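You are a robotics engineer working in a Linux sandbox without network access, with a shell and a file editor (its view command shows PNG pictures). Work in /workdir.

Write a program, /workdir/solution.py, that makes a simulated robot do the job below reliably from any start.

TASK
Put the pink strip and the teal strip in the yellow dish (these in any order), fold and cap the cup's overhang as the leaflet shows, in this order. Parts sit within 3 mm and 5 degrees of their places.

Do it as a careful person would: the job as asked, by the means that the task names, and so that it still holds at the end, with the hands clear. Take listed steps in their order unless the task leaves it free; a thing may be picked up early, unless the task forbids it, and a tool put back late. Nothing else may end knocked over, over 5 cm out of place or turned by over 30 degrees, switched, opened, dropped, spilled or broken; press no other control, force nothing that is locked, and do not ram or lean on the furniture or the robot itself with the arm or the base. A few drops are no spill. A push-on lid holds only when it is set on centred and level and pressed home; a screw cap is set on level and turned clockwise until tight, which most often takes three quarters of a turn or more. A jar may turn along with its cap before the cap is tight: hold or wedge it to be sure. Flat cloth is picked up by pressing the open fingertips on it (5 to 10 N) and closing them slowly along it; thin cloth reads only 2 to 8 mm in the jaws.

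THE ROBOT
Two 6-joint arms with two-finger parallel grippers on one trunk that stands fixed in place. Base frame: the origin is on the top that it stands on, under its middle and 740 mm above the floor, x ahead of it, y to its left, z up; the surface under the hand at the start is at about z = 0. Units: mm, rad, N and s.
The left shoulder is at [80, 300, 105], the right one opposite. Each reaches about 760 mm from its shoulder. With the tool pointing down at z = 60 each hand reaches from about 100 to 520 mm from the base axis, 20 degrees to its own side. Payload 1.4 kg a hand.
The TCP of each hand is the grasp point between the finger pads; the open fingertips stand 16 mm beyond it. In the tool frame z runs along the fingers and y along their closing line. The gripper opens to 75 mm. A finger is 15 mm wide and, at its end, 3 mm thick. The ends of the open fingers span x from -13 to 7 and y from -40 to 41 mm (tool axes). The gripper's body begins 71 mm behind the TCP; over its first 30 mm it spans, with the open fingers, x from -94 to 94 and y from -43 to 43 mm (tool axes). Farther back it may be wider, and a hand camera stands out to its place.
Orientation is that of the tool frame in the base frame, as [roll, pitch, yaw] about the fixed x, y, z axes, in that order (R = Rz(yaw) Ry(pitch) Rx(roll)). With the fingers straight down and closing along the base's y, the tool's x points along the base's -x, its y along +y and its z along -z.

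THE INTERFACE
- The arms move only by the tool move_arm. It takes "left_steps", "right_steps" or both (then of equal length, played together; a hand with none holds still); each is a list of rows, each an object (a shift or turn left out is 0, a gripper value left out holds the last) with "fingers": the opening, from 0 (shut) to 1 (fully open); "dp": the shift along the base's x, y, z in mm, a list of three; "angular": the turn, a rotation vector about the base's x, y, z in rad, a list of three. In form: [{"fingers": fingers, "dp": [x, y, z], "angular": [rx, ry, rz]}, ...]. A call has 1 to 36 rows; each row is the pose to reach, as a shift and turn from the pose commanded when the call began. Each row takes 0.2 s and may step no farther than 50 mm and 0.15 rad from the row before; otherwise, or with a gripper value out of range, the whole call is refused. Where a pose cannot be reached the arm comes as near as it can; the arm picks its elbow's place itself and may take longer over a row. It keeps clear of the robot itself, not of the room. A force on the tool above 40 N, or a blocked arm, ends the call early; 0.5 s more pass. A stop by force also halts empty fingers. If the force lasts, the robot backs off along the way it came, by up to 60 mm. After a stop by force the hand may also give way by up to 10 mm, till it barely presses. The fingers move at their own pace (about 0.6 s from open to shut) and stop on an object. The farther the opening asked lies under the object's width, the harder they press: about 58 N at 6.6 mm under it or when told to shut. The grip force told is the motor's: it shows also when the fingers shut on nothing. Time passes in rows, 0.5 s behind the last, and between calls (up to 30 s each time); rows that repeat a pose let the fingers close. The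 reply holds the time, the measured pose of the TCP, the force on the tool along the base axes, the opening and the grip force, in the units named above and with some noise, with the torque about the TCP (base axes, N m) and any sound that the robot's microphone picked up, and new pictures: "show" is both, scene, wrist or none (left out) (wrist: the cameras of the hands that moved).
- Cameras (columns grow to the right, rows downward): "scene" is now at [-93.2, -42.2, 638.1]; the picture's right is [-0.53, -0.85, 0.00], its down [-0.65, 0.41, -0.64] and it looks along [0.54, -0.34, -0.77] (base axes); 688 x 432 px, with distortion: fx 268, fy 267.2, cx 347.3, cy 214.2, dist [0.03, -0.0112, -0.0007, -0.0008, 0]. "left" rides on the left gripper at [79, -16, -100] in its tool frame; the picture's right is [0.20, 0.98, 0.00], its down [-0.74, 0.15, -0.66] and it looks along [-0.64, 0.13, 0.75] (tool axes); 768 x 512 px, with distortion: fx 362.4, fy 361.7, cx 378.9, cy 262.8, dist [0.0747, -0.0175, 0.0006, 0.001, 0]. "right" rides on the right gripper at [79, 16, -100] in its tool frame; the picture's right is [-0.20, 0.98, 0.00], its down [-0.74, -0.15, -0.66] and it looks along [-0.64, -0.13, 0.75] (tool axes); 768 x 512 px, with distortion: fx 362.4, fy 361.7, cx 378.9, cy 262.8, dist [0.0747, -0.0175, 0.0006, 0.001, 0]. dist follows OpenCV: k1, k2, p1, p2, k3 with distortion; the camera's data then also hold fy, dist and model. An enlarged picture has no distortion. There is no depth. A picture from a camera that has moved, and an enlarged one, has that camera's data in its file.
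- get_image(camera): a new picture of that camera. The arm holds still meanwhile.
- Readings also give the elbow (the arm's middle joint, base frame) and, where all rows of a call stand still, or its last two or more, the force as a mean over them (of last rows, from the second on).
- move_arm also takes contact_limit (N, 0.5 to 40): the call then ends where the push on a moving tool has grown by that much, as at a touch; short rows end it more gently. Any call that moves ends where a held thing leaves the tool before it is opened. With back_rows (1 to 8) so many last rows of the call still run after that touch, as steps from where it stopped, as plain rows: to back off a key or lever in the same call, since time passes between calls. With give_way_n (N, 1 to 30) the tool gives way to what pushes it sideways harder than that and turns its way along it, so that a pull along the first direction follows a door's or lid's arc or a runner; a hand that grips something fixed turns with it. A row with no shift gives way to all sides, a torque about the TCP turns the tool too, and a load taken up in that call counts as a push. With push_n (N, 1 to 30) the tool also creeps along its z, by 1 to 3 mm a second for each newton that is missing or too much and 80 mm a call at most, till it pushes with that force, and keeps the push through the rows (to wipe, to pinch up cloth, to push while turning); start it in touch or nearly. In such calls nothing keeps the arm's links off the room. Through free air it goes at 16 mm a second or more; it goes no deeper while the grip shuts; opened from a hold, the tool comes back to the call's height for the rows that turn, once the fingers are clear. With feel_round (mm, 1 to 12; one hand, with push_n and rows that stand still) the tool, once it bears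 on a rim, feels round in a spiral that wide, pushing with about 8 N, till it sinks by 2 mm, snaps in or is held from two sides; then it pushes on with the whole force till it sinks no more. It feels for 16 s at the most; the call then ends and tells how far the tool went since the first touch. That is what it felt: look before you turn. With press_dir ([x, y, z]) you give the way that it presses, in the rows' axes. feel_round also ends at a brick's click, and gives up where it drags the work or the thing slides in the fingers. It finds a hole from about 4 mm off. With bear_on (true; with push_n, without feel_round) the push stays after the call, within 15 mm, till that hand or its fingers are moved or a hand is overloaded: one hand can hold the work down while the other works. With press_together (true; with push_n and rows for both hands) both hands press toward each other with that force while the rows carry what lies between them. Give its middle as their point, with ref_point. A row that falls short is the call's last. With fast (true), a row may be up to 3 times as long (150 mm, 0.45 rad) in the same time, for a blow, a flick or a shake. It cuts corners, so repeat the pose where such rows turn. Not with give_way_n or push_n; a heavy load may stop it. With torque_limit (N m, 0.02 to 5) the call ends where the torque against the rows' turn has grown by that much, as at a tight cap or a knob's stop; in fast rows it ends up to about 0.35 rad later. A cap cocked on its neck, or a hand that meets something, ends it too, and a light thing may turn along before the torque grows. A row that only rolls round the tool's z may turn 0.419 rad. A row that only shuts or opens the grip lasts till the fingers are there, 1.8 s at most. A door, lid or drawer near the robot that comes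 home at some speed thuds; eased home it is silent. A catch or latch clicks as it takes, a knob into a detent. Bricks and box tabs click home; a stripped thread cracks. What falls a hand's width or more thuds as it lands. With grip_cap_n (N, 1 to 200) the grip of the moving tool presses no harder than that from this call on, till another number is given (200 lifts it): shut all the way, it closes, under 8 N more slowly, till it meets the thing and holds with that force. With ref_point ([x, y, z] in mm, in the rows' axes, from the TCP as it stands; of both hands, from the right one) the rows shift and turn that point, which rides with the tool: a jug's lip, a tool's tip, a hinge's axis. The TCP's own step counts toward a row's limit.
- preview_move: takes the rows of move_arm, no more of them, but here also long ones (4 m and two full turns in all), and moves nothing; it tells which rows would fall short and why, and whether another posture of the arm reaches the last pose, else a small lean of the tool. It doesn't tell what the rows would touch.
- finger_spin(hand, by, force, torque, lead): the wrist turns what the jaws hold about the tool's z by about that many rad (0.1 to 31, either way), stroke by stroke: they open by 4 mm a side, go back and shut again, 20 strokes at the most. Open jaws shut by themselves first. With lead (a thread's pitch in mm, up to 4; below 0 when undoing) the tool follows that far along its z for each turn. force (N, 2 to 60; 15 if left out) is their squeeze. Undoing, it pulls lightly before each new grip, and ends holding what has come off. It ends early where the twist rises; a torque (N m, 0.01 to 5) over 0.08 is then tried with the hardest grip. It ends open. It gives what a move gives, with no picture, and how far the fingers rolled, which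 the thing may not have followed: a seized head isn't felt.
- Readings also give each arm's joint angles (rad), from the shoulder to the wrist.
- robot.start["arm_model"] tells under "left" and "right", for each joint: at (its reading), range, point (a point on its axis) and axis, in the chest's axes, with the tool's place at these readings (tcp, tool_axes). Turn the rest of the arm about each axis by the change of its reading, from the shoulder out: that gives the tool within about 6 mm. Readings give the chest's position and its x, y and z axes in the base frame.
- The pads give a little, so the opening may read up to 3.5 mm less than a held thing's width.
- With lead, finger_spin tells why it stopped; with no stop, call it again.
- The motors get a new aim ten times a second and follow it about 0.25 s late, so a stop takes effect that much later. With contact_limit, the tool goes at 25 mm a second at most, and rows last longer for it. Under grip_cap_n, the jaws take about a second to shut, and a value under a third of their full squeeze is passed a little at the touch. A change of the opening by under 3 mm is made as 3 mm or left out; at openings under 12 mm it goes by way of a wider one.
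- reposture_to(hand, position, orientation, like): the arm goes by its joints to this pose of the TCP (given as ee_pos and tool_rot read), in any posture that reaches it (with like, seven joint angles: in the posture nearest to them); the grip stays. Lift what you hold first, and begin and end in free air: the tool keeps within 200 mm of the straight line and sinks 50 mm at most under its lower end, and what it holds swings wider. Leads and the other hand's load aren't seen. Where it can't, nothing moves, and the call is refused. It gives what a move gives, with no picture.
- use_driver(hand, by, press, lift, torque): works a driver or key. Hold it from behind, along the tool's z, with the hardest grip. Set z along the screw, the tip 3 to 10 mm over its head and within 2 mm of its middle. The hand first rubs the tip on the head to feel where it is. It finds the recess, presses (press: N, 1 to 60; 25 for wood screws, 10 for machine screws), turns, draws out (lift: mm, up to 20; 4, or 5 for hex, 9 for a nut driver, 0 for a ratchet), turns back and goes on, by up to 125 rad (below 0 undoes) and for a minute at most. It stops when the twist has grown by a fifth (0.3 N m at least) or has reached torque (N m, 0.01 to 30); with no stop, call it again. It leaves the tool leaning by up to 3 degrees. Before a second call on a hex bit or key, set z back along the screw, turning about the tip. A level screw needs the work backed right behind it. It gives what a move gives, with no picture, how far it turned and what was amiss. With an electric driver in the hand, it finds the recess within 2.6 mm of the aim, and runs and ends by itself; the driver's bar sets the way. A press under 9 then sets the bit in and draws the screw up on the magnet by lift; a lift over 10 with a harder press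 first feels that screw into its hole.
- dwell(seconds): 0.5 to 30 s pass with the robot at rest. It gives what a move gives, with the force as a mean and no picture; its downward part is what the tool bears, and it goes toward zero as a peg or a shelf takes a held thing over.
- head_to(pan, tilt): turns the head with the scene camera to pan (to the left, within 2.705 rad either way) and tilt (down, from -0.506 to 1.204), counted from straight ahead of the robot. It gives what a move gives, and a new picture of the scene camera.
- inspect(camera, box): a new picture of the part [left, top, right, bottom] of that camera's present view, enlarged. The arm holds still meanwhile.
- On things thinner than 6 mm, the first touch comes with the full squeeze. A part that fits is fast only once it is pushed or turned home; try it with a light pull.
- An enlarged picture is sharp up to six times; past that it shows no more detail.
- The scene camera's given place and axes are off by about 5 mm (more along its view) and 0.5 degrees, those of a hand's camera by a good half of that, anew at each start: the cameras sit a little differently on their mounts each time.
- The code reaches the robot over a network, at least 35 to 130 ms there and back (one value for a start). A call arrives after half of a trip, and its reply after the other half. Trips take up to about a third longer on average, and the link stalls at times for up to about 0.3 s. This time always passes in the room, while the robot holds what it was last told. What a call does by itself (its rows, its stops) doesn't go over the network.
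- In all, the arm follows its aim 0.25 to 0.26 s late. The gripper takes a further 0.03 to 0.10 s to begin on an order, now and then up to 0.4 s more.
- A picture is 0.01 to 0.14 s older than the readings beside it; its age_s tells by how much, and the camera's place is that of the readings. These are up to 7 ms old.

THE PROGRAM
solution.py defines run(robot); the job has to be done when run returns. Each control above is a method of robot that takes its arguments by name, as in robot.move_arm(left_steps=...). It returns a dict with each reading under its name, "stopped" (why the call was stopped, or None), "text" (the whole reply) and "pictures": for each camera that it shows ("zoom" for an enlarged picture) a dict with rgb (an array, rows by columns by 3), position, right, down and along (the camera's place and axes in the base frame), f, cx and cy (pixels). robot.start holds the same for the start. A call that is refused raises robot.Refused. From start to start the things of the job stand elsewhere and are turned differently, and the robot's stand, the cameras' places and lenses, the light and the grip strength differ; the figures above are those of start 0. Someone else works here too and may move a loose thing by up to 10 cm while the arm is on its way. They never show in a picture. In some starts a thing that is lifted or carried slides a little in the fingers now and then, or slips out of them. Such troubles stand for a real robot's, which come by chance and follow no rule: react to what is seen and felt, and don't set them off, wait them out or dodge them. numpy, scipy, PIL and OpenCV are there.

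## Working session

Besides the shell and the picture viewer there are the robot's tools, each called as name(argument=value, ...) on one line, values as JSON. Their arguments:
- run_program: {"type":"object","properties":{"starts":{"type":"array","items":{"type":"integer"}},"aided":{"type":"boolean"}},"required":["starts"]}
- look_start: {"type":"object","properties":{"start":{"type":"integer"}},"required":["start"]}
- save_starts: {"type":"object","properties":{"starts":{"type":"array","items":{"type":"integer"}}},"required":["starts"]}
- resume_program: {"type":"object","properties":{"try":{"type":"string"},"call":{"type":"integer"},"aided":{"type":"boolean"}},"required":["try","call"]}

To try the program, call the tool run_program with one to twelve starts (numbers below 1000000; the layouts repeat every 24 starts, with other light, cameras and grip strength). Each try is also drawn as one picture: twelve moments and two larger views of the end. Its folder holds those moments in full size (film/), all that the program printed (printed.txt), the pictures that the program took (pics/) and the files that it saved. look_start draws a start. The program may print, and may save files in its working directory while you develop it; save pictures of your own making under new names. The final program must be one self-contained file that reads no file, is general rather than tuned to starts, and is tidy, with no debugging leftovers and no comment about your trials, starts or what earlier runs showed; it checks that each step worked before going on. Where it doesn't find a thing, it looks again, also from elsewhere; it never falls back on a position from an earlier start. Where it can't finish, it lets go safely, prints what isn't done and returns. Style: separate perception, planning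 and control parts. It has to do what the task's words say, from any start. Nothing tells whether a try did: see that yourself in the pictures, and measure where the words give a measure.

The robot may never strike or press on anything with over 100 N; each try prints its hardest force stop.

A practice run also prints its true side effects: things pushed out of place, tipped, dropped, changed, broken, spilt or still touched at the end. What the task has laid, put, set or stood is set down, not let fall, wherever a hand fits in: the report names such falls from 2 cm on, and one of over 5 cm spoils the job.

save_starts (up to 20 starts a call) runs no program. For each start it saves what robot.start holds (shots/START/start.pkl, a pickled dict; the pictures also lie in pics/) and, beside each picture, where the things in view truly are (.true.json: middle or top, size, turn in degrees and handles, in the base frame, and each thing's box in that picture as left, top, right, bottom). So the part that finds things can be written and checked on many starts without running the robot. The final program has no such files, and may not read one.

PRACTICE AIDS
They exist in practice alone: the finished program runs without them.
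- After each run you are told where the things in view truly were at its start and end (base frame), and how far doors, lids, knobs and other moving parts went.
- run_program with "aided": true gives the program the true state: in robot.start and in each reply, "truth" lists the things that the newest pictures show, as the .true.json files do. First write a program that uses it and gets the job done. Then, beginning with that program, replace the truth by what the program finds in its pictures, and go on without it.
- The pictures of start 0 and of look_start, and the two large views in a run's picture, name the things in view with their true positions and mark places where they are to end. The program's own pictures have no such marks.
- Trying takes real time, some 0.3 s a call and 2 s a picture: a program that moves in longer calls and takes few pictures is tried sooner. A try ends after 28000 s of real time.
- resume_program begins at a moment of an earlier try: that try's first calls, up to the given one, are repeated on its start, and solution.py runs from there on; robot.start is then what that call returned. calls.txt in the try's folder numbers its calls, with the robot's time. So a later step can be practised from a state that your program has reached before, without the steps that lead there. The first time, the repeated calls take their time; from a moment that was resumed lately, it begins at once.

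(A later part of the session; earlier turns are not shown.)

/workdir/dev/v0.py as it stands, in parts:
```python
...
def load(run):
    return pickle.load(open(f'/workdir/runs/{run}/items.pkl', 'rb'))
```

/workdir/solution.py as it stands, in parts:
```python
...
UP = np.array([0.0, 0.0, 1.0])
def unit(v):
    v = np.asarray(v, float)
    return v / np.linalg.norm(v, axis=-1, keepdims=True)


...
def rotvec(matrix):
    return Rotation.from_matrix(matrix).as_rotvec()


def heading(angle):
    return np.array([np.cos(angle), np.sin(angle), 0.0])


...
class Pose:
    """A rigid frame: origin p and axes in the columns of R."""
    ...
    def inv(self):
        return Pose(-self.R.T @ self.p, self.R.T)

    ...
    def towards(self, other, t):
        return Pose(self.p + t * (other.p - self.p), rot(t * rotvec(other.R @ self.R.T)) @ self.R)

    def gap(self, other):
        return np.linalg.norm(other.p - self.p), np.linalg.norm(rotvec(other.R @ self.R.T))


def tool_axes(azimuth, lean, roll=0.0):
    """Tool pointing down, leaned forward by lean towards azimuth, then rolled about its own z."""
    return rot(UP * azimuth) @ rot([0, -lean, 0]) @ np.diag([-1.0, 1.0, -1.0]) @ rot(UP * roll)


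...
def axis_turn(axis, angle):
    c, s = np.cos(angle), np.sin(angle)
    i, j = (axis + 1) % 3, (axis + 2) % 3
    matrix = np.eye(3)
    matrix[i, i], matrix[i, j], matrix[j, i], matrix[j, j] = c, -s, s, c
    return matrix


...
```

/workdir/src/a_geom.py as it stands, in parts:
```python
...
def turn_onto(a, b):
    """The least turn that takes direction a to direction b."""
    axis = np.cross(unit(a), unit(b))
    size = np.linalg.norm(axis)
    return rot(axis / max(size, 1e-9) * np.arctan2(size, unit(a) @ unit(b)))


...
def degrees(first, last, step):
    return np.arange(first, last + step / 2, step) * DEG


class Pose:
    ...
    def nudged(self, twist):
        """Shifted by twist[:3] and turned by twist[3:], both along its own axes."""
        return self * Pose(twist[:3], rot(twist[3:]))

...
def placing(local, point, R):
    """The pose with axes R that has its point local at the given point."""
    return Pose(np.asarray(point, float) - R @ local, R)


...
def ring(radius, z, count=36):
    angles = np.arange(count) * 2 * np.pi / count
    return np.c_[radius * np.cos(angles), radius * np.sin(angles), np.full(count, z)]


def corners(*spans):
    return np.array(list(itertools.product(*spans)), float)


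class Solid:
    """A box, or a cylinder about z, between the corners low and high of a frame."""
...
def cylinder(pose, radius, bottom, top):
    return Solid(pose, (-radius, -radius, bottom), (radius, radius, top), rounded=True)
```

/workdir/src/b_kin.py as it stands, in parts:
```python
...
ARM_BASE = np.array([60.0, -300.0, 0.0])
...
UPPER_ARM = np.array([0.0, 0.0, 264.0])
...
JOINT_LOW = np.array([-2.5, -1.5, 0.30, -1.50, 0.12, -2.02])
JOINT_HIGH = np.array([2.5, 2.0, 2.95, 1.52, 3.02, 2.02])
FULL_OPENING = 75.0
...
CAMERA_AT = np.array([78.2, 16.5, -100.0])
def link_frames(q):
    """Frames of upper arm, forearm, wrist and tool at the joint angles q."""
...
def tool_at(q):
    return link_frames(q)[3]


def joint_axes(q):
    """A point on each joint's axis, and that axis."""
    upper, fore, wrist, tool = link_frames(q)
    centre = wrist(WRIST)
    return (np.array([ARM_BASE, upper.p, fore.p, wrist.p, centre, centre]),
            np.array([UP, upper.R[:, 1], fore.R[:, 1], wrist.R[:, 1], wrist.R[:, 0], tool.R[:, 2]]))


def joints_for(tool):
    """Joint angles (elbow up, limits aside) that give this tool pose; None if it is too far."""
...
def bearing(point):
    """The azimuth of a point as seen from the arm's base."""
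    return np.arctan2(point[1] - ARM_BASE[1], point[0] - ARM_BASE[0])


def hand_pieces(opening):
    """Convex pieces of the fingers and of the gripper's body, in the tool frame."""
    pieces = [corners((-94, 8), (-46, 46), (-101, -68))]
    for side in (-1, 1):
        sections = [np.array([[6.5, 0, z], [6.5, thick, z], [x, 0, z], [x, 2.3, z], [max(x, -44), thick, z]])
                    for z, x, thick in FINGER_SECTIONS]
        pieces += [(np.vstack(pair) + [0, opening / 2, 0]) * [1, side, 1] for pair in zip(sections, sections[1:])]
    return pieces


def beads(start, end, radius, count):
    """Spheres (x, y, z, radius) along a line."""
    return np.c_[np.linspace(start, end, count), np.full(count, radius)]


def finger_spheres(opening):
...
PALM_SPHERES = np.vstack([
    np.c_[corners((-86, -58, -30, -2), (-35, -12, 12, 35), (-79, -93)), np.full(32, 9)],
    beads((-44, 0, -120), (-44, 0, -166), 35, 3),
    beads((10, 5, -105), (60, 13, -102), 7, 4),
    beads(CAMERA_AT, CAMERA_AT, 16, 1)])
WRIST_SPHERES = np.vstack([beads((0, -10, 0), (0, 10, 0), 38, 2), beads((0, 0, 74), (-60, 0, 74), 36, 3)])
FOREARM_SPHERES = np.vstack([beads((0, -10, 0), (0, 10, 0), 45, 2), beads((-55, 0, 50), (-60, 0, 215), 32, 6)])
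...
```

View /workdir/view/a.png

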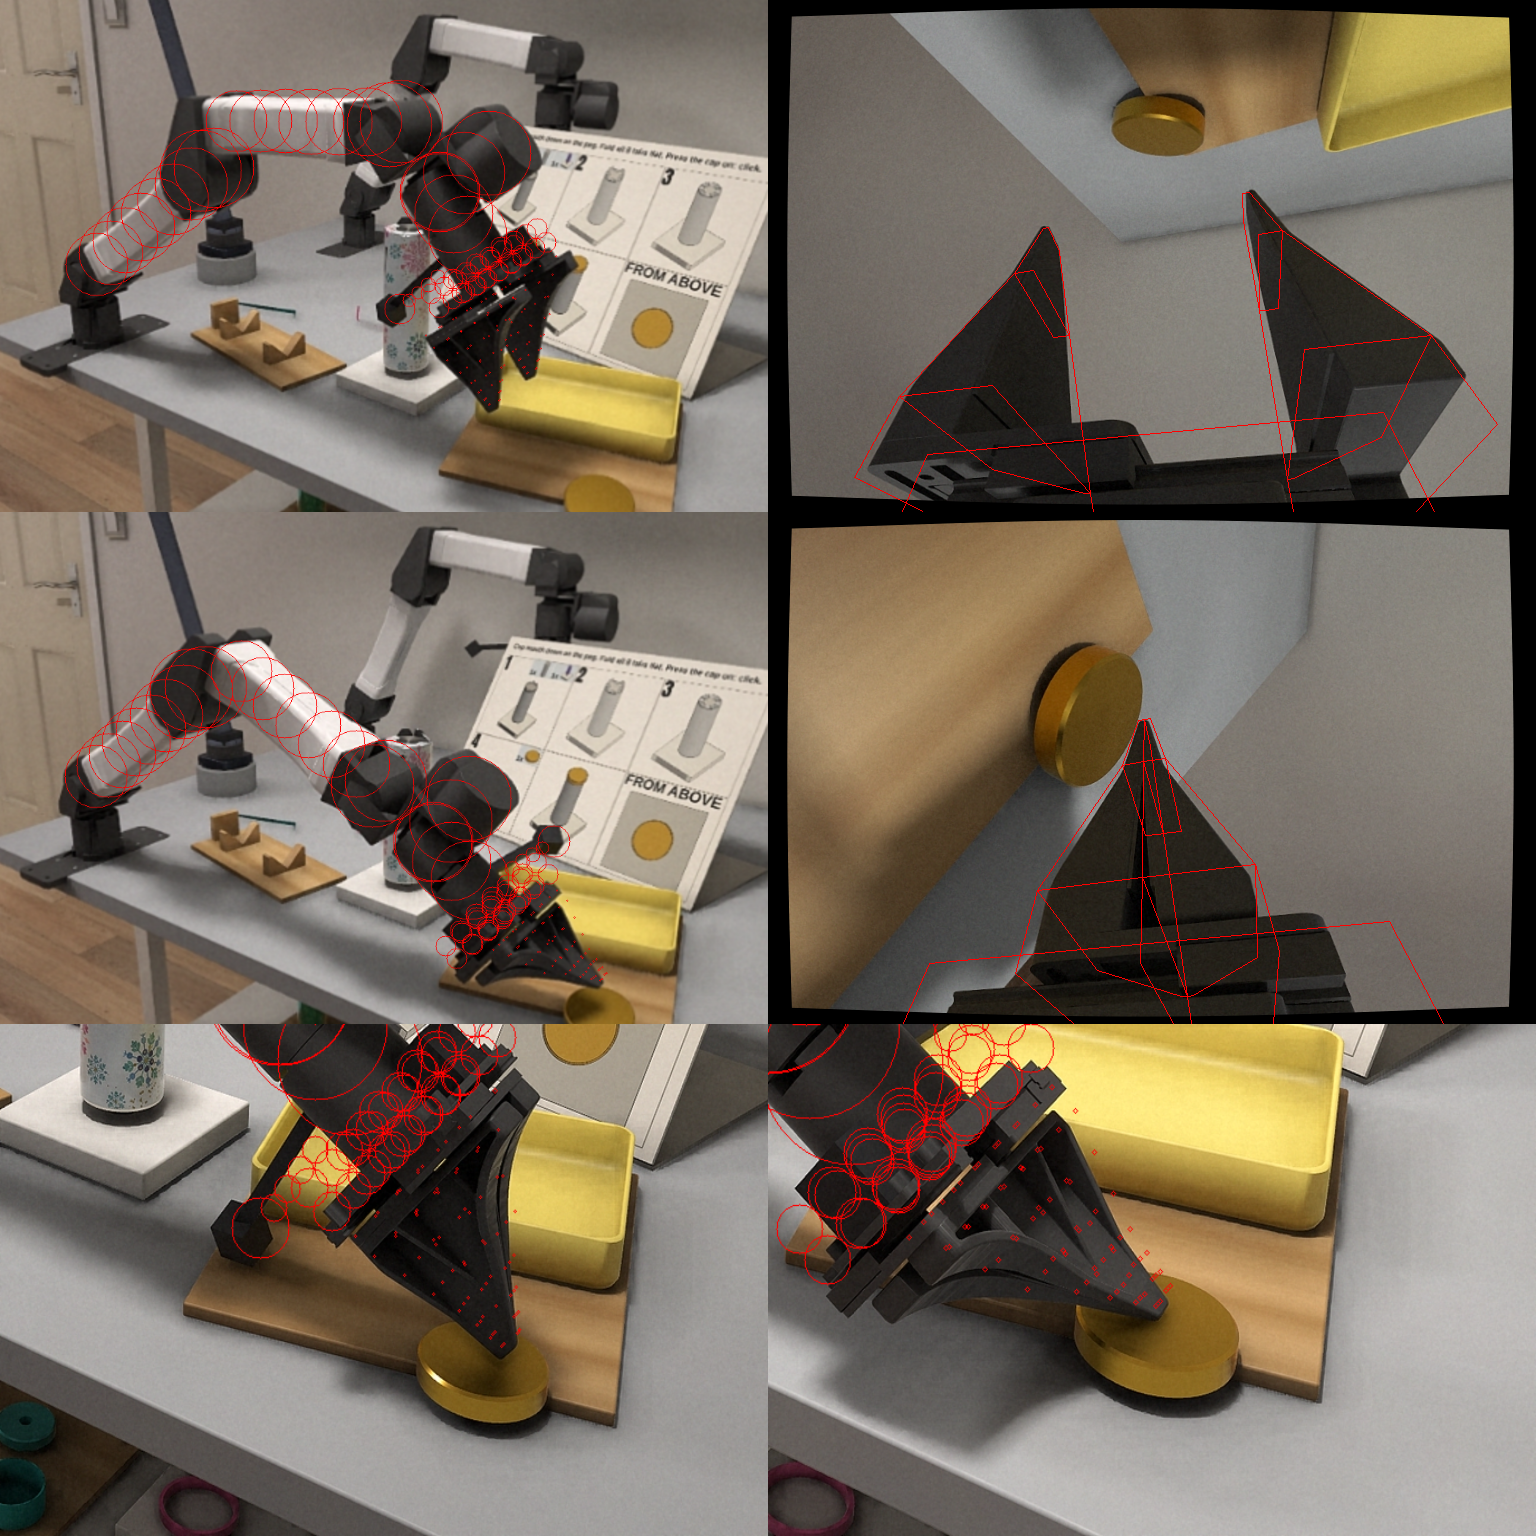

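```bash
cd /workdir; python3 - <<'E'
s=open('src/b_kin.py').read()
s=s.replace("corners((-94, 8), (-46, 46), (-101, -68))","corners((-94, 8), (-46, 46), (-101, -62))")
s=s.replace("(-35, -12, 12, 35), (-79, -93))","(-35, -12, 12, 35), (-72, -90))")
s=s.replace("beads((10, 5, -105), (60, 13, -102), 7, 4)","beads((5, 3, -118), (60, 13, -104), 7, 4)")
open('src/b_kin.py','w').write(s)
E
cat > src/c_shapes.py <<'E'


# ================================================================ models: the things

CUP_RADIUS, CUP_HALF = 27.0, 82.5  # the cup's z runs from its mouth to its foot
TAB_RADIUS, TAB_LENGTH = 25.0, 10.0
TAB_ANGLES = (22.5 + 45 * np.arange(8)) * DEG
PEG_TOP, FOOT_HEIGHT = 181.0, 195.5  # the cup's foot stands this high once it is on the peg
CAP_RADIUS, CAP_HEIGHT = 30.0, 12.0
DISH_HALF, DISH_FLOOR, DISH_RIM = np.array([100.0, 70.0]), 4.0, 30.0
BOARD_TOP = 8.0
CUP_ON_REST = Pose((-5, 0, 50), [[0, 0, 1], [0, -1, 0], [1, 0, 0]])
STRIPS = ("pink", "teal")
STRIP_WIDTH, TAIL_LENGTH, TAIL_LEAN = 6.0, 21.0, 19 * DEG
# Where a strip's helix begins (at its tail) and ends on the cup: z and angle.
STRIP_RUNS = {"pink": ((-58.0, 0.12), (64.0, 0.72)), "teal": ((62.0, -0.73), (-58.0, -0.15))}


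class Strip:
    """A strip's shape. Its frame stands at the tail's root: z along the tail, y through its face."""

    def __init__(self, begin, end):
        z, angle = np.linspace(begin, end, 7).T
        outward = np.c_[np.cos(angle), np.sin(angle), 0 * z]
        spine = outward * (CUP_RADIUS + 0.4) + np.outer(z, UP)
        along = unit(np.gradient(spine, axis=0, edge_order=2))
        across = unit(np.cross(along, outward))
        tail = np.cos(TAIL_LEAN) * outward[0] - np.sin(TAIL_LEAN) * along[0]
        self.on_cup = Pose(spine[0], np.array([across[0], np.cross(tail, across[0]), tail]).T)
        spine = np.vstack([spine[0] + tail * TAIL_LENGTH, spine])
        across = np.vstack([across[0], across]) * STRIP_WIDTH / 2
        own = self.on_cup.inv()
        self.spine = own(spine)
        edges = np.stack([own(spine - across), own(spine + across)], axis=1)
        self.pieces = [np.vstack(pair) for pair in zip(edges, edges[1:])]


def rounded_rectangle(half, radius, z):
    arc = ring(radius, z, 24)[:7]
    quarter = arc + [half[0] - radius, half[1] - radius, 0]
    return np.vstack([quarter * [a, b, 1] for a in (1, -1) for b in (1, -1)])


def vee_half(x, side):
    return np.vstack([corners((x - 6, x + 6), (0, 30 * side), (8, 12)), corners((x - 6, x + 6), (21 * side, 30 * side), (33,))])


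STRIP_SHAPES = {name: Strip(*run) for name, run in STRIP_RUNS.items()}
# Convex pieces whose joint outline is each thing's outline in a picture.
PIECES = {
    "rest": [corners((-110, 110), (-50, 50), (0, 8)), corners((-97, -87), (-22, 22), (8, 45))]
            + [vee_half(x, side) for x in (-50, 50) for side in (-1, 1)],
    "cup": [np.vstack([ring(CUP_RADIUS, -CUP_HALF, 48), ring(CUP_RADIUS, CUP_HALF, 48)])],
    "peg": [np.vstack([ring(19, 56), ring(22.1, 60), ring(22.1, 172), ring(16.4, PEG_TOP)])],
    "dish": [np.vstack([rounded_rectangle(DISH_HALF - 6, 12, 0), rounded_rectangle(DISH_HALF, 12, DISH_RIM)])],
    "cap": [np.vstack([ring(CAP_RADIUS, 0, 48), ring(CAP_RADIUS, 10.5, 48), ring(28.5, CAP_HEIGHT, 48)])],
    **{name: shape.pieces for name, shape in STRIP_SHAPES.items()}}
# Spheres that cover a thing while it is carried.
LOAD_SPHERES = {
    "cup": beads((0, 0, -68), (0, 0, 76), 30, 7),
    "cap": np.c_[ring(25, 6, 12), np.full(12, 7)],
    **{name: np.c_[shape.spine, np.full(len(shape.spine), 3)] for name, shape in STRIP_SHAPES.items()}}


def solids_of(name, pose):
    """What the arm has to keep clear of, for a thing at this pose."""
    if name == "rest":
        return [Solid(pose, (-110, -50, 0), (110, 50, 8)), Solid(pose, (-97, -22, 0), (-87, 22, 45)),
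                Solid(pose, (-56, -30, 0), (-44, 30, 33)), Solid(pose, (44, -30, 0), (56, 30, 33))]
    if name == "cup":
        return [cylinder(pose, CUP_RADIUS, -CUP_HALF, CUP_HALF + TAB_LENGTH)]
    if name == "peg":
        return [cylinder(pose, 82, 0, 18), cylinder(pose, 22, 0, PEG_TOP)]
    if name == "dish":
        x, y = DISH_HALF
        return [Solid(pose, low + (0,), high + (DISH_RIM,)) for low, high in (
            ((-x, -y), (8 - x, y)), ((x - 8, -y), (x, y)), ((-x, -y), (x, 8 - y)), ((-x, y - 8), (x, y)))]
    if name == "cap":
        return [cylinder(pose, CAP_RADIUS, 0, CAP_HEIGHT)]
    spine = STRIP_SHAPES[name].spine
    return [Solid(pose, (-3, -1, 0), (3, 1, TAIL_LENGTH)),
            cylinder(pose * Pose(spine[1], turn_onto(UP, spine[-1] - spine[1])), 3, 0, 122)]
E
cat > src/d_vision.py <<'E'


# ================================================================ perception: pictures

# Hue from, hue to (degrees), least and most saturation, least brightness.
COLOURS = {"peg": (240, 292, 0.30, 1.0, 0.08), "dish": (46, 68, 0.40, 1.0, 0.20), "rest": (18, 44, 0.32, 0.75, 0.13),
           "cap": (28, 50, 0.76, 1.0, 0.10), "pink": (312, 348, 0.42, 1.0, 0.18), "teal": (158, 192, 0.55, 1.0, 0.10)}


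class Picture:
    """A picture of the hand's camera, undistorted and white balanced."""

    def __init__(self, shot, white):
        self.K = np.array([[shot["f"], 0, shot["cx"]], [0, shot["fy"], shot["cy"]], [0, 0, 1]])
        dist = np.array(shot["dist"], float)
        self.rgb = cv2.undistort(shot["rgb"], self.K, dist).astype(np.float32) / white.astype(np.float32)
        covered = cv2.undistort(np.full(self.rgb.shape[:2], 255, np.uint8), self.K, dist) == 255
        self.frame = cv2.erode(covered.astype(np.uint8), np.ones((9, 9)), borderValue=0) > 0
        self.hsv = cv2.cvtColor(cv2.GaussianBlur(self.rgb, (0, 0), 0.8) / 255, cv2.COLOR_RGB2HSV)
        self.masks = {}

    def mask(self, name):
        """The pixels that have this thing's colour."""
        if name not in self.masks:
            hue, saturation, value = self.hsv.transpose(2, 0, 1)
            h0, h1, s0, s1, v0 = COLOURS[name]
            self.masks[name] = (hue > h0) & (hue < h1) & (saturation > s0) & (saturation <= s1) & (value > v0)
        return self.masks[name]

    def pixels(self, points):
        """Where points of the camera's frame show."""
        return points[..., :2] / np.maximum(points[..., 2:], 10) * self.K[[0, 1], [0, 1]] + self.K[:2, 2]

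    def rays(self, pixels):
        flat = (np.asarray(pixels, float) - self.K[:2, 2]) / self.K[[0, 1], [0, 1]]
        return np.concatenate([flat, np.ones_like(flat[..., :1])], axis=-1)

    def silhouette(self, pieces, margin=0, scale=1.0):
        """The pixels covered by convex pieces that are given in the camera's frame."""
        image = np.zeros([round(n * scale) for n in self.frame.shape], np.uint8)
        for piece in pieces:
            if piece[:, 2].max() > 10:
                hull = cv2.convexHull((self.pixels(piece) * scale * 8).astype(np.int32))
                cv2.fillConvexPoly(image, hull, 1, shift=3)
                if margin:
                    cv2.polylines(image, [hull], True, 1, 2 * margin + 1, shift=3)
        return image > 0

    def holds(self, region, pixels):
        """Whether each of the pixels lies in a region of the picture."""
        index = np.round(pixels).astype(int)
        inside = ((index >= 0) & (index < region.shape[::-1])).all(axis=-1)
        index = np.where(inside[..., None], index, 0)
        return inside & region[index[..., 1], index[..., 0]]

    def colours_at(self, pixels):
        where = [pixels[..., 1], pixels[..., 0]]
        return np.stack([map_coordinates(self.rgb[..., k], where, order=1, mode="nearest") for k in range(3)], axis=-1)

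    def outline(self, mask, region):
        """Points on a mask's border within a region, set on the colour edge to a part of a pixel."""
        contours = cv2.findContours(mask.astype(np.uint8), cv2.RETR_LIST, cv2.CHAIN_APPROX_NONE)[0]
        points = np.vstack([np.zeros((0, 2), int)] + [c[::3, 0] for c in contours if len(c) > 30])
        points = points[self.holds(region, points)]
        soft = cv2.GaussianBlur(mask.astype(np.float32), (0, 0), 1.5)
        slope = np.stack([cv2.Sobel(soft, -1, 1, 0), cv2.Sobel(soft, -1, 0, 1)], axis=-1)[points[:, 1], points[:, 0]]
        outward = -slope / (np.linalg.norm(slope, axis=1, keepdims=True) + 1e-6)
        steps = np.arange(-2.5, 3.51, 0.25)
        colours = self.colours_at(points[:, None] + steps[:, None] * outward[:, None])
        colours -= colours[:, :2].mean(axis=1, keepdims=True)
        change = colours[:, -2:].mean(axis=1, keepdims=True)
        outside = (colours * change).sum(axis=2) / ((change ** 2).sum(axis=2) + 1e-6)
        return points + (steps[-1] + 0.125 - np.clip(outside, 0, 1).sum(axis=1) * 0.25)[:, None] * outward


def nearest_on_outline(picture, pieces, points):
    """For each image point: its signed distance from the joint outline of convex pieces (given in the
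    camera's frame), and the outward normal and the point in space of the outline there."""
    rows = np.arange(len(points))
    distance, normal, source = np.full(len(points), np.inf), np.zeros((len(points), 2)), np.zeros((len(points), 3))
    for piece in pieces:
        pixels = picture.pixels(piece)
        order = cv2.convexHull(pixels.astype(np.float32), returnPoints=False)[:, 0]
        following = np.roll(order, -1)
        edge = pixels[following] - pixels[order]
        length = np.linalg.norm(edge, axis=1) + 1e-9
        normals = np.c_[edge[:, 1], -edge[:, 0]] / length[:, None]
        offset = points[:, None] - pixels[order]
        t = np.clip((offset * edge).sum(axis=2) / length ** 2, 0, 1)
        away = offset - t[..., None] * edge
        k = (away ** 2).sum(axis=2).argmin(axis=1)
        away, t = away[rows, k], t[rows, k]
        size = np.linalg.norm(away, axis=1) + 1e-9
        sign = np.where(((offset * normals).sum(axis=2) <= 0).all(axis=1), -1.0, 1.0)
        a, b = piece[order[k]], piece[following[k]]
        t = t * a[:, 2] / (t * a[:, 2] + (1 - t) * b[:, 2])
        better = sign * size < distance
        distance[better] = (sign * size)[better]
        normal[better] = (away * (sign / size)[:, None])[better]
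        source[better] = (a + t[:, None] * (b - a))[better]
    return distance, normal, source
E
cat > src/e_belief.py <<'E'


# ================================================================ perception: what is where

ARM_SPREAD = np.array([1.5, 1.5, 1.5, 2.5, 2.5, 3.0]) * DEG
SAG = np.zeros(6)
SAG_SPREAD = np.array([0, 0.5, 0.5, 0.5, 0, 0]) * DEG
ARM_PLAY = np.array([0.1, 0.1, 0.1, 0.25, 0.25, 0.4]) * DEG
MOUNT_SPREAD = np.r_[3, 3, 3, np.full(3, 0.35 * DEG)]


def spread(shift, turn):
    """Standard deviations along and about a frame's axes, from mm and degrees."""
    return np.r_[np.broadcast_to(shift, 3), np.broadcast_to(turn, 3) * DEG]


def levers(q):
    """How much of the arm's weight hangs on each joint, roughly from 0 to 1."""
    upper, fore, wrist, tool = link_frames(q)
    out = [(point - upper.p) @ heading(q[0]) for point in (fore.p, wrist.p, tool((-44, 0, -110)))]
    return np.array([0, (out[1] + out[2]) / 1000, (out[1] + out[2] - 2 * out[0]) / 600, (out[2] - out[1]) / 130, 0, 0])


class World:
    """A Kalman filter over the arm's joint errors and the poses of its camera and of the things.

    Each frame hangs on a parent (None for the table, or "tool"); its error is a twist along its own axes.
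    """

    SLOTS = ("offsets", "sag", "camera", "rest", "cup", "pink", "teal", "peg", "dish", "cap")

    def __init__(self, mount):
        self.offsets, self.sag = np.zeros(6), SAG
        self.frames = {}
        self.cov = np.diag(np.r_[ARM_SPREAD, SAG_SPREAD, np.zeros(6 * len(self.SLOTS) - 12)] ** 2)
        self.motors, self.reading, self.opening = None, None, FULL_OPENING
        self.place("camera", "tool", mount, MOUNT_SPREAD)

    def copy(self):
        other = object.__new__(World)
        other.__dict__.update(self.__dict__, frames=dict(self.frames), cov=self.cov.copy())
        return other

    def slot(self, name):
        first = 6 * self.SLOTS.index(name)
        return slice(first, first + 6)

    def things(self):
        return [name for name in self.frames if name != "camera"]

    def chain(self, name):
        """A frame and all that it hangs on."""
        return [] if name is None else ["tool"] if name == "tool" else [name] + self.chain(self.frames[name][0])

    def held(self):
        return [name for name in self.things() if "tool" in self.chain(name)]

    def place(self, name, parent, pose, deviations):
        self.frames[name] = parent, pose
        self.cov[self.slot(name)] = self.cov[:, self.slot(name)] = 0
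        self.loosen(name, deviations)

    def rehang(self, name, parent, deviations):
        self.place(name, parent, self.pose(parent).inv() * self.pose(name), deviations)

    def loosen(self, name, deviations):
        self.cov[self.slot(name), self.slot(name)] += np.diag(np.square(deviations))

    def forget(self, name):
        for other in [other for other in self.things() if name in self.chain(other)]:
            del self.frames[other]

    def follow(self, motors, reading, opening):
        """Take in new readings. The joints' errors change as they move."""
        if self.motors is not None:
            self.loosen("offsets", ARM_PLAY * np.sqrt(np.linalg.norm(motors - self.motors)))
        self.motors, self.reading, self.opening = motors, reading, opening

    def error(self, q):
        return self.offsets + self.sag * levers(q)

    def joints(self):
        return self.motors + self.error(self.motors)

    def pose(self, name):
        if name is None:
            return Pose()
        if name == "tool":
            return tool_at(self.joints()) * tool_at(self.motors).inv() * self.reading
        parent, pose = self.frames[name]
        return self.pose(parent) * pose

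    def seen_from_camera(self, name):
        """The pieces of a thing, or of the hand, in the camera's frame."""
        pose = self.pose("camera").inv() * self.pose(name)
        return [pose(piece) for piece in (hand_pieces(self.opening) if name == "tool" else PIECES[name])]

    def corrected(self, change):
        other = self.copy()
        other.offsets, other.sag = self.offsets + change[:6], self.sag + change[6:12]
        other.frames = {name: (parent, pose.nudged(change[self.slot(name)])) for name, (parent, pose) in self.frames.items()}
        return other

    def slopes(self, name, points, directions):
        """How far points of a thing move along directions, as the camera sees it, with each error."""
        slopes = np.zeros((len(points), len(self.cov)))
        for sign, frames in ((1, self.chain(name)), (-1, self.chain("camera"))):
            for frame in frames:
                if frame == "tool":
                    moves = np.array([(directions * np.cross(axis, points - point)).sum(axis=1)
                                      for point, axis in zip(*joint_axes(self.joints()))]).T
                    slopes[:, :12] += sign * np.c_[moves, moves * levers(self.motors)]
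                else:
                    pose = self.pose(frame)
                    slopes[:, self.slot(frame)] += sign * np.c_[directions @ pose.R, np.cross(points - pose.p, directions) @ pose.R]
        return slopes

    def misfit(self, picture, name, points):
        """How far outline points lie outside a thing's outline (pixels), and how each error changes that."""
        distance, normal, source = nearest_on_outline(picture, self.seen_from_camera(name), points)
        depth = np.maximum(source[:, 2:], 10)
        sideways = normal * picture.K[[0, 1], [0, 1]] / depth
        directions = np.c_[sideways, -(sideways * source[:, :2] / depth).sum(axis=1)]
        camera = self.pose("camera")
        return distance, -self.slopes(name, camera(source), directions @ camera.R.T)

    def doubt(self, slopes):
        """The standard deviation of quantities with these slopes."""
        return np.sqrt(np.maximum(((slopes @ self.cov) * slopes).sum(axis=1), 0))

    def fitted(self, picture, outlines):
        """The belief after taking in outline points of things, stray points aside."""
        gates, points = {}, {}
        for name, found in outlines.items():
            if len(found):
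                distance, slopes = self.misfit(picture, name, found)
                gate = np.clip(2.5 * self.doubt(slopes) + 3, 4, 60)
                near = np.abs(distance) < gate
                if near.sum() >= 8:
                    gates[name], points[name] = gate[near], found[near]
        world, change, size = self, np.zeros(len(self.cov)), len(self.cov)
        for progress in (0, 0, 0.2, 0.4, 0.6, 0.8, 1, 1, 1):
            stiffness, pull = np.zeros((size, size)), np.zeros(size)
            for name in points:
                distance, slopes = world.misfit(picture, name, points[name])
                gate = gates[name] ** (1 - progress) * 2.5 ** progress
                weight = np.maximum(1 - (distance / gate) ** 2, 0) ** 2
                weight *= min(1, 25 / max(weight.sum(), 1)) / (0.6 + 0.06 * gate) ** 2  # neighbours err alike
                stiffness += (slopes.T * weight) @ slopes
                pull += (slopes.T * weight) @ (slopes @ change - distance)
            cov = np.linalg.solve(np.eye(size) + self.cov @ stiffness, self.cov)
            change = cov @ pull
            world = self.corrected(change)
        world.cov = (cov + cov.T) / 2
        return world
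E
cat > src/g_plan.py <<'E'


# ================================================================ planning: reach, clearance, routes

SIGHT = unit([-0.33, -0.05, 0.94])  # in the tool frame, from the camera past the fingertips
UNSEEN_HEIGHT = 215.0


class Space:
    """Where the arm can go, for one belief about the world and one opening of the fingers."""

    def __init__(self, world, opening):
        self.world = world
        self.fingers = finger_spheres(opening)
        held, tool = world.held(), world.pose("tool").inv()
        for name in held:
            spheres = LOAD_SPHERES[name]
            self.fingers = np.vstack([self.fingers, np.c_[(tool * world.pose(name))(spheres[:, :3]), spheres[:, 3]]])
        poses = {name: world.pose(name) for name in world.things() if name not in held}
        self.solids = [(name, solid) for name, pose in poses.items() for solid in solids_of(name, pose)]
        self.solids += [("table", Solid(Pose(), (-2000, -2000, -500), (2000, 2000, 0))),
                        ("trunk", cylinder(Pose(), 90, 0, 800))]
        if "dish" in poses:
            self.solids.append(("board", cylinder(Pose(poses["dish"].p * [1, 1, 0]), 205, 0, BOARD_TOP)))
        # What lies to the left of the job's things has not been looked at, so the arm stays out of it.
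        left = max([pose.p[1] + 70 for pose in poses.values()] + [-100])
        self.solids.append(("left", Solid(Pose((0, left, 0), axis_turn(0, -0.3)), (-2000, 0, -500), (2000, 900, 2000))))

    def add_unseen(self):
        """Keep above everything that may stand on the table."""
        self.solids.append(("unseen", Solid(Pose(), (140, -2000, 0), (2000, 2000, UNSEEN_HEIGHT))))
        return self

    def joints(self, tool):
        """The joint angles for this tool pose, or None where the motors cannot take them."""
        q = joints_for(tool)
        if q is not None:
            motors = q - self.world.error(q)
            if np.all(motors >= JOINT_LOW) and np.all(motors <= JOINT_HIGH):
                return q
        return None

    def clearance(self, q, touching=()):
        """The least gap round the arm. The fingers and their load may meet the things named in touching."""
        upper, fore, wrist, tool = link_frames(q)
        groups = ((fore, FOREARM_SPHERES), (wrist, WRIST_SPHERES), (tool, PALM_SPHERES), (tool, self.fingers))
        points = np.vstack([frame(spheres[:, :3]) for frame, spheres in groups])
        radii = np.concatenate([spheres[:, 3] for _, spheres in groups])
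        hand, fingers = len(FOREARM_SPHERES) + len(WRIST_SPHERES), len(points) - len(self.fingers)
        own = (cylinder(Pose(ARM_BASE), 55, 0, 145), cylinder(upper, 42, 0, UPPER_ARM[2]))
        gaps = [(solid.distance(points[hand:]) - radii[hand:]).min() for solid in own]
        for name, solid in self.solids:
            last = fingers if name in touching else None
            gaps.append((solid.distance(points[:last]) - radii[:last]).min())
        return min(gaps)

    def room(self, poses, touching=()):
        """The least clearance over some tool poses; far below zero if one is out of reach."""
        joints = [self.joints(pose) for pose in poses]
        if any(q is None for q in joints):
            return -np.inf
        return min(self.clearance(q, touching) for q in joints)

    def route(self, goal, margin=22.0):
        """Joint angles that lead from here to the goal with clearance; None if no way is found."""
        start = self.world.joints()
        ends = [(tool_at(q).p, self.clearance(q) - 1) for q in (start, goal)]

        def free(a, b):
            shift, turn = tool_at(a).gap(tool_at(b))
            count = 2 + int(shift / 15 + turn / 0.1)
            for t in (np.arange(1, count + 1) * 0.618) % 1:
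                q = a + t * (b - a)
                needed = min([margin] + [gap + 0.25 * np.linalg.norm(tool_at(q).p - p) for p, gap in ends])
                if self.clearance(q) < needed:
                    return False
            return True

        random = np.random.default_rng(0)
        routes = [[start, goal]]
        for scale in np.linspace(0.1, 0.7, 600):
            shares = np.sort(random.random(random.integers(1, 3)))
            detour = scale * (random.normal(size=6) * [0.5, 0.5, 0.5, 0.8, 0.5, 0.5] + [0, -0.6, 0, 0, 0, 0])
            vias = [start + share * (goal - start) + detour for share in shares]
            if all(self.joints(tool_at(q)) is not None for q in vias):
                routes.append([start, *vias, goal])
        weights = np.array([2, 2, 1.5, 1, 1, 0.5])
        routes.sort(key=lambda route: np.linalg.norm(np.diff(route, axis=0) * weights, axis=1).sum())
        return next((route for route in routes if all(free(a, b) for a, b in zip(route, route[1:]))), None)

    def viewpoints(self, target, distance):
        """Tool poses from which the camera looks down on a point, the best first."""
        here, options = self.world.joints(), []
        for turn, lean, roll in itertools.product(degrees(-60, 60, 30), degrees(-15, 60, 15), degrees(-100, 100, 25)):
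            pose = placing(CAMERA_AT + distance * SIGHT, target, tool_axes(bearing(target) + turn, lean, roll))
            q = self.joints(pose)
            if q is not None:
                options.append((np.arccos(-(pose.R @ SIGHT)[2]) + 0.15 * np.linalg.norm(q - here), q, pose))
        for _, q, pose in sorted(options, key=lambda option: option[0]):
            line = np.linspace(pose(CAMERA_AT), target, 24)[:-6]
            if self.clearance(q) > 25 and all(solid.distance(line).min() > 20 for name, solid in self.solids if name in ("peg", "cup")):
                yield pose
E
cat > src/h_control.py <<'E'


# ================================================================ control

class GiveUp(Exception):
    """The job cannot go on."""


def reading_of(reply):
    return Pose(reply["right_ee_pos"], Rotation.from_euler("xyz", reply["right_tool_rot"]).as_matrix())


class Arm:
    """The right arm and its camera. Poses given to it are true poses, as far as the world is known."""

    def __init__(self, robot):
        self.robot = robot
        shot = robot.start["pictures"]["right"]
        self.aim = reading_of(robot.start)  # the pose last commanded
        self.lead = Pose()  # from the reading to the command, in free air
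        axes = Rotation.from_matrix(np.array([shot["right"], shot["down"], shot["along"]]).T).as_matrix()
        self.world = World(self.aim.inv() * Pose(shot["position"], axes))
        self.clicks = 0
        self.take(robot.start)

    def take(self, reply):
        self.reply = reply
        self.clicks += reply["text"].count("click")
        motors = np.array(reply["right_joint angles"])[[0, 1, 3, 4, 5, 6]]
        self.world.follow(motors, reading_of(reply), reply["right_gripper_width"])

    @property
    def tool(self):
        return self.world.pose("tool")

    def command_for(self, q):
        pose = tool_at(q - self.world.error(q))
        return Pose(pose.p + self.lead.p, self.lead.R @ pose.R)

    def play(self, commands, opening=None, step=30.0, **options):
        """Run through commanded poses. False if the arm was stopped on the way."""
        poses = [self.aim]
        for command in commands:
            begin = poses[-1]
            shift, turn = begin.gap(command)
            count = 1 + int(max(shift / step, turn / 0.12))
            poses += [begin.towards(command, (k + 1) / count) for k in range(count)]
        for first in range(1, len(poses), 36):
            part = poses[first:first + 36]
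            rows = [{"dp": (pose.p - self.aim.p).tolist(), "angular": rotvec(pose.R @ self.aim.R.T).tolist()} for pose in part]
            if opening is not None:
                rows[0]["fingers"] = opening / FULL_OPENING
            self.take(self.robot.move_arm(right_steps=rows, **options))
            if self.reply["stopped"] or "out of reach" in self.reply["text"]:
                self.aim, self.lead = self.world.reading, Pose()
                return False
            self.aim = part[-1]
        return True

    def note_lead(self):
        reading = self.world.reading
        self.lead = Pose(self.aim.p - reading.p, self.aim.R @ reading.R.T)

    def slide(self, poses, opening=None, step=12.0, **options):
        """Go straight from pose to pose."""
        joints = [joints_for(pose) for pose in poses]
        return all(q is not None for q in joints) and self.play([self.command_for(q) for q in joints], opening, step, **options)

    def settle(self, pose, within=0.8):
        """Close in on a pose in free air, as the soft joints come to rest beside their command."""
        for _ in range(3):
            self.note_lead()
            shift, turn = self.tool.gap(pose)
            if shift < within and turn < 0.012 * within or not self.slide([pose]):
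                break
        return self.tool.gap(pose)[0] < 4 * within

    def travel(self, pose, space, opening=None):
        """Go to a pose on a clear route."""
        goal = space.joints(pose)
        route = None if goal is None else space.route(goal)
        if route is None:
            return False
        commands = []
        for a, b in zip(route, route[1:]):
            shift, turn = tool_at(a).gap(tool_at(b))
            count = 1 + int(max(shift / 22, turn / 0.09))
            shares = np.arange(1, count + 3) / (count + 2)
            eased = (shares + np.sin(shares * np.pi / 2) ** 2) / 2
            commands += [self.command_for(a + t * (b - a)) for t in eased]
        arrived = self.play(commands + commands[-1:], opening, step=45)
        if arrived:
            self.note_lead()
        return arrived

    def grip(self, opening, **options):
        """Set the fingers and tell the gap that they come to."""
        self.play([self.aim] * 4, opening, **options)
        return self.world.opening

    def shoot(self):
        return self.robot.get_image(camera="right")["pictures"]["right"]
E
cat > dev/hooks.py <<'E'

# ---- dev hooks
import pickle
LOG = open('log.txt', 'w'); SHOTS = []; TRUTH = {}
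def say(*a): print(*a, file=LOG, flush=True)
np.set_printoptions(precision=1, suppress=True, linewidth=200)
class Spy:
    def __init__(s, robot):
        s.robot = robot; s.start = robot.start; s.Refused = robot.Refused; s.n = 0; s.last = robot.start; s.keep(robot.start)
    def keep(s, r):
        if 'right_ee_pos' in r: s.last = r
        for t in r.get('truth', []): TRUTH[t['name']] = t
        if 'right' in r.get('pictures', {}):
            SHOTS.append(dict(n=s.n, shot=r['pictures']['right'], reply={k: v for k, v in s.last.items() if k != 'pictures'}, truth=dict(TRUTH), seen=[t['name'] for t in r.get('truth', [])]))
    def __getattr__(s, name):
        f = getattr(s.robot, name)
        def call(**kw):
            r = f(**kw); s.n += 1; s.keep(r)
            extra = [l for l in r['text'].splitlines() if not l.startswith(('left_', 'right_', 'chest', 'time_s', 'head pan', 'right joints allow'))]
            if name == 'move_arm': say('   #%d t%.0f rows %d p %s w %.1f F %s %s' % (s.n, r['time_s'], len(kw['right_steps']), np.array(r['right_ee_pos']), r['right_gripper_width'], np.array(r['right_contact_force']).round(), ' | '.join(extra)[:200]))
            return r
        return call
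def save_shots():
    for s in SHOTS: s['shot'] = dict(s['shot'], rgb=cv2.imencode('.jpg', s['shot']['rgb'], [1, 98, cv2.IMWRITE_JPEG_SAMPLING_FACTOR, cv2.IMWRITE_JPEG_SAMPLING_FACTOR_444])[1])
    pickle.dump(SHOTS, open('shots.pkl', 'wb'))
def from_truth(world, T):
    flat = lambda n, z: Pose([*T[n]['centre'][:2], z], axis_turn(2, T[n]['yaw'] * DEG))
    tight = spread((.4, .4, .1), (.05, .05, .3))
    if 'wooden cup rest' in T:
        world.place('rest', None, flat('wooden cup rest', 0), tight); world.place('cup', 'rest', CUP_ON_REST, spread(.3, (.1, .1, 1)))
        for n in STRIPS: world.place(n, 'cup', STRIP_SHAPES[n].on_cup, spread(.5, 1))
    if 'purple cup peg' in T: world.place('peg', None, flat('purple cup peg', 0), tight)
    if 'yellow dish' in T: world.place('dish', None, flat('yellow dish', 8), tight)
    if 'gold foot cap' in T: world.place('cap', None, flat('gold foot cap', T['gold foot cap']['centre'][2] - 6), tight if T['gold foot cap']['tilt'] < 2 else spread(2, 10))
E
cat > exp/e9.py <<'E'
def run(robot):
    robot = Spy(robot); arm = Arm(robot); w = arm.world
    try:
        from_truth(w, TRUTH); say(w.things())
        start = arm.tool
        for up in (60, 120, 170):
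            sp = Space(World.copy(w), 75)
            pose = next(p for p in (Pose(start.p + UP * up, tool_axes(0, l)) for l in degrees(0, 60, 5)) if sp.joints(p) is not None)
            arm.slide([pose], step=25)
        arm.shoot()
        for r, b, d in ((230, 25, 380), (450, 20, 420), (680, 10, 480)):
            sp = Space(w, 0).add_unseen(); target = ARM_BASE + heading(b * DEG) * r
            pose = next(sp.viewpoints(target, d), None); say('survey', r, pose and (pose.p, sp.joints(pose) / DEG))
            if pose and arm.travel(pose, sp, 0): arm.shoot()
        from_truth(w, TRUTH)
        for name, d, o in (('cap', 300, 75), ('cap', 200, 0), ('dish', 330, 0), ('peg', 280, 75), ('cup', 280, 0), ('teal', 200, 25), ('pink', 200, 25), ('cup', 200, 75)):
            if name not in w.frames: continue
            sp = Space(w, 75); target = w.pose(name).p + UP * 110 * (name == 'peg')
            pose = next(sp.viewpoints(target, d), None); say(name, pose and (pose.p, sp.joints(pose) / DEG))
            if pose and arm.travel(pose, sp, o): arm.shoot()
    finally:
        save_shots()
E
cat > build.sh <<'E'
#!/bin/bash
# usage: build.sh [exp/x.py]   (no argument: the final program)
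cd /workdir
if [ -z "$1" ]; then cat src/*.py > solution.py; else cat src/*.py dev/hooks.py $1 > solution.py; fi
python3 -m py_compile solution.py
E
./build.sh exp/e9.py
cat > dev/fake.py <<'E'
"""A kinematic stand-in for the robot, to check plans without running the simulator."""
import pickle, json, glob, sys, time, os
os.chdir('/tmp')
def truth_of(s):
    T = {}
    for f in glob.glob(f'/workdir/shots/{s}/pics/*.true.json'):
        t = json.load(open(f)); t = t if isinstance(t, list) else t.get('things', t)
        T.update({k['name']: k for k in t})
    return T
class Fake:
    class Refused(Exception): pass
    def __init__(s, n, G):
        s.G = G; s.start = pickle.load(open(f'/workdir/shots/{n}/start.pkl', 'rb')); s.start['truth'] = list(truth_of(n).values())
        s.pose = G['reading_of'](s.start); s.w = 75.; s.t = 0; s.trace = []
    def move_arm(s, right_steps, **kw):
        G = s.G; np = G['np']; base = s.pose; txt = ''; prev = base
        for r in right_steps:
            s.pose = G['Pose'](base.p + r['dp'], G['rot'](r['angular']) @ base.R); s.w = r.get('fingers', s.w / 75) * 75; s.t += .2
            d, a = prev.gap(s.pose); assert d < 50 and a < .15; prev = s.pose
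            q = G['joints_for'](s.pose); s.trace.append((q, s.w))
            if q is None or (q < G['JOINT_LOW'] - .04).any() or (q > G['JOINT_HIGH'] + .04).any(): txt = 'out of reach'
        return {'right_ee_pos': s.pose.p, 'right_tool_rot': G['Rotation'].from_matrix(s.pose.R).as_euler('xyz'), 'right_joint angles': np.insert(q, 2, 0), 'right_gripper_width': s.w, 'text': txt, 'stopped': None, 'time_s': s.t, 'right_contact_force': [0, 0, 0]}
    def get_image(s, camera): return dict(pictures=s.start['pictures'], text='')
if __name__ == '__main__':
    for n in sys.argv[1:]:
        G = {}; exec(open('/workdir/solution.py').read(), G); t = time.time(); G['run'](Fake(int(n), G)); print(n, 'cpu', round(time.time() - t, 1)); print(''.join(l for l in open('/tmp/log.txt') if not l.startswith('   #') or 'reach' in l))
E
python3 dev/fake.py 0 20
```

```text
0 cpu 1.7
['rest', 'cup', 'pink', 'teal', 'peg', 'dish', 'cap']
survey 230 None
survey 450 (array([ 350.9, -211.5,  263.7]), array([-1.7, -1.8, 81. , 81.1, 66.9, 52.3]))
survey 680 (array([ 500.3, -272.5,  264.3]), array([-12.8,  19.4,  64.5,  64.9,  55.7,  57. ]))
cap (array([ 582.4, -319.7,  167.3]), array([-12.4,  47.6,  34.6,  75. ,  70. ,  60.9]))
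cap (array([ 631.2, -327.6,   80.4]), array([-12.1,  62.6,  27. ,  67.5,  70.1,  61.2]))
dish (array([ 603.8, -222.7,  161. ]), array([-4.5, 40.8, 56.2, 48.9, 58.6, 62.4]))
peg (array([ 427.2, -170. ,  248.8]), array([ 7.3, 19.8, 57.2, 81.6, 68.6, 32.1]))
cup (array([ 185.4, -206.9,  205.4]), array([ 23.3, -28.3, 106.9,  86.6,  87.5,  40.5]))
teal (array([ 291.2, -214.8,  153.7]), array([  4.6,  -9.6, 108.8,  71.3,  78.3,  49.5]))
pink (array([ 181.3, -207.7,  160.5]), array([ 12.4, -27.1, 118.8,  81.6,  76.5,  36.5]))
cup (array([ 263. , -207.2,  132.3]), array([ 11. ,   6. , 100.8,  85.1,  80.9,  36.9]))

20 cpu 1.8
['rest', 'cup', 'pink', 'teal', 'peg', 'dish', 'cap']
survey 230 None
survey 450 (array([ 350.9, -211.5,  263.7]), array([-1.7, -1.8, 81. , 81.1, 66.9, 52.3]))
survey 680 (array([ 500.3, -272.5,  264.3]), array([-12.8,  19.4,  64.5,  64.9,  55.7,  57. ]))
cap (array([ 687.7, -258.2,  138.8]), array([-0.6, 43.4, 58.8, 32.8, 88.2, 98.2]))
cap (array([ 746.3, -278.1,   64.1]), array([  3.7,  59.3,  49.2,  11.5,  91.6, -24.1]))
dish (array([ 639.5, -146.2,  161. ]), array([10.4, 34.9, 67.9, 32.2, 88.9, 98.9]))
peg (array([ 437.4, -128.3,  248.8]), array([17.7, 11.6, 69. , 69.5, 87.6, 70.8]))
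cup (array([ 227.1, -201.9,  208.3]), array([ 10.4, -18.6, 102.7,  86.6,  78.1,  48.4]))
teal (array([ 306.1, -163.3,  153.7]), array([ 15.4,  -2.6, 102.6,  70. ,  78.8,  52.3]))
pink (array([ 215.1, -206.5,  165.7]), array([ 21.1, -13.1, 106.8,  86.2,  90. ,  45.7]))
cup (array([ 287.2, -192.3,  132.3]), array([12.8, 11.7, 94.2, 85.7, 80.5, 38.9]))
```

```bash
cd /workdir; sed -i 's/((230, 25, 380), (450, 20, 420)/((230, 25, 450), (450, 20, 430)/' exp/e9.py; ./build.sh exp/e9.py; python3 dev/fake.py 3 | head -6
```

```text
3 cpu 1.6
['rest', 'cup', 'pink', 'teal', 'peg', 'dish', 'cap']
survey 230 None
survey 450 (array([ 346.1, -212.3,  272.4]), array([-2. , -1.9, 78.9, 83.4, 66.8, 52.1]))
survey 680 (array([ 500.3, -272.5,  264.3]), array([-12.8,  19.4,  64.5,  64.9,  55.7,  57. ]))
cap (array([ 628.7, -336.6,  138.8]), array([-15.8,  46.4,  51.6,  47.5,  59. ,  63.1]))
```

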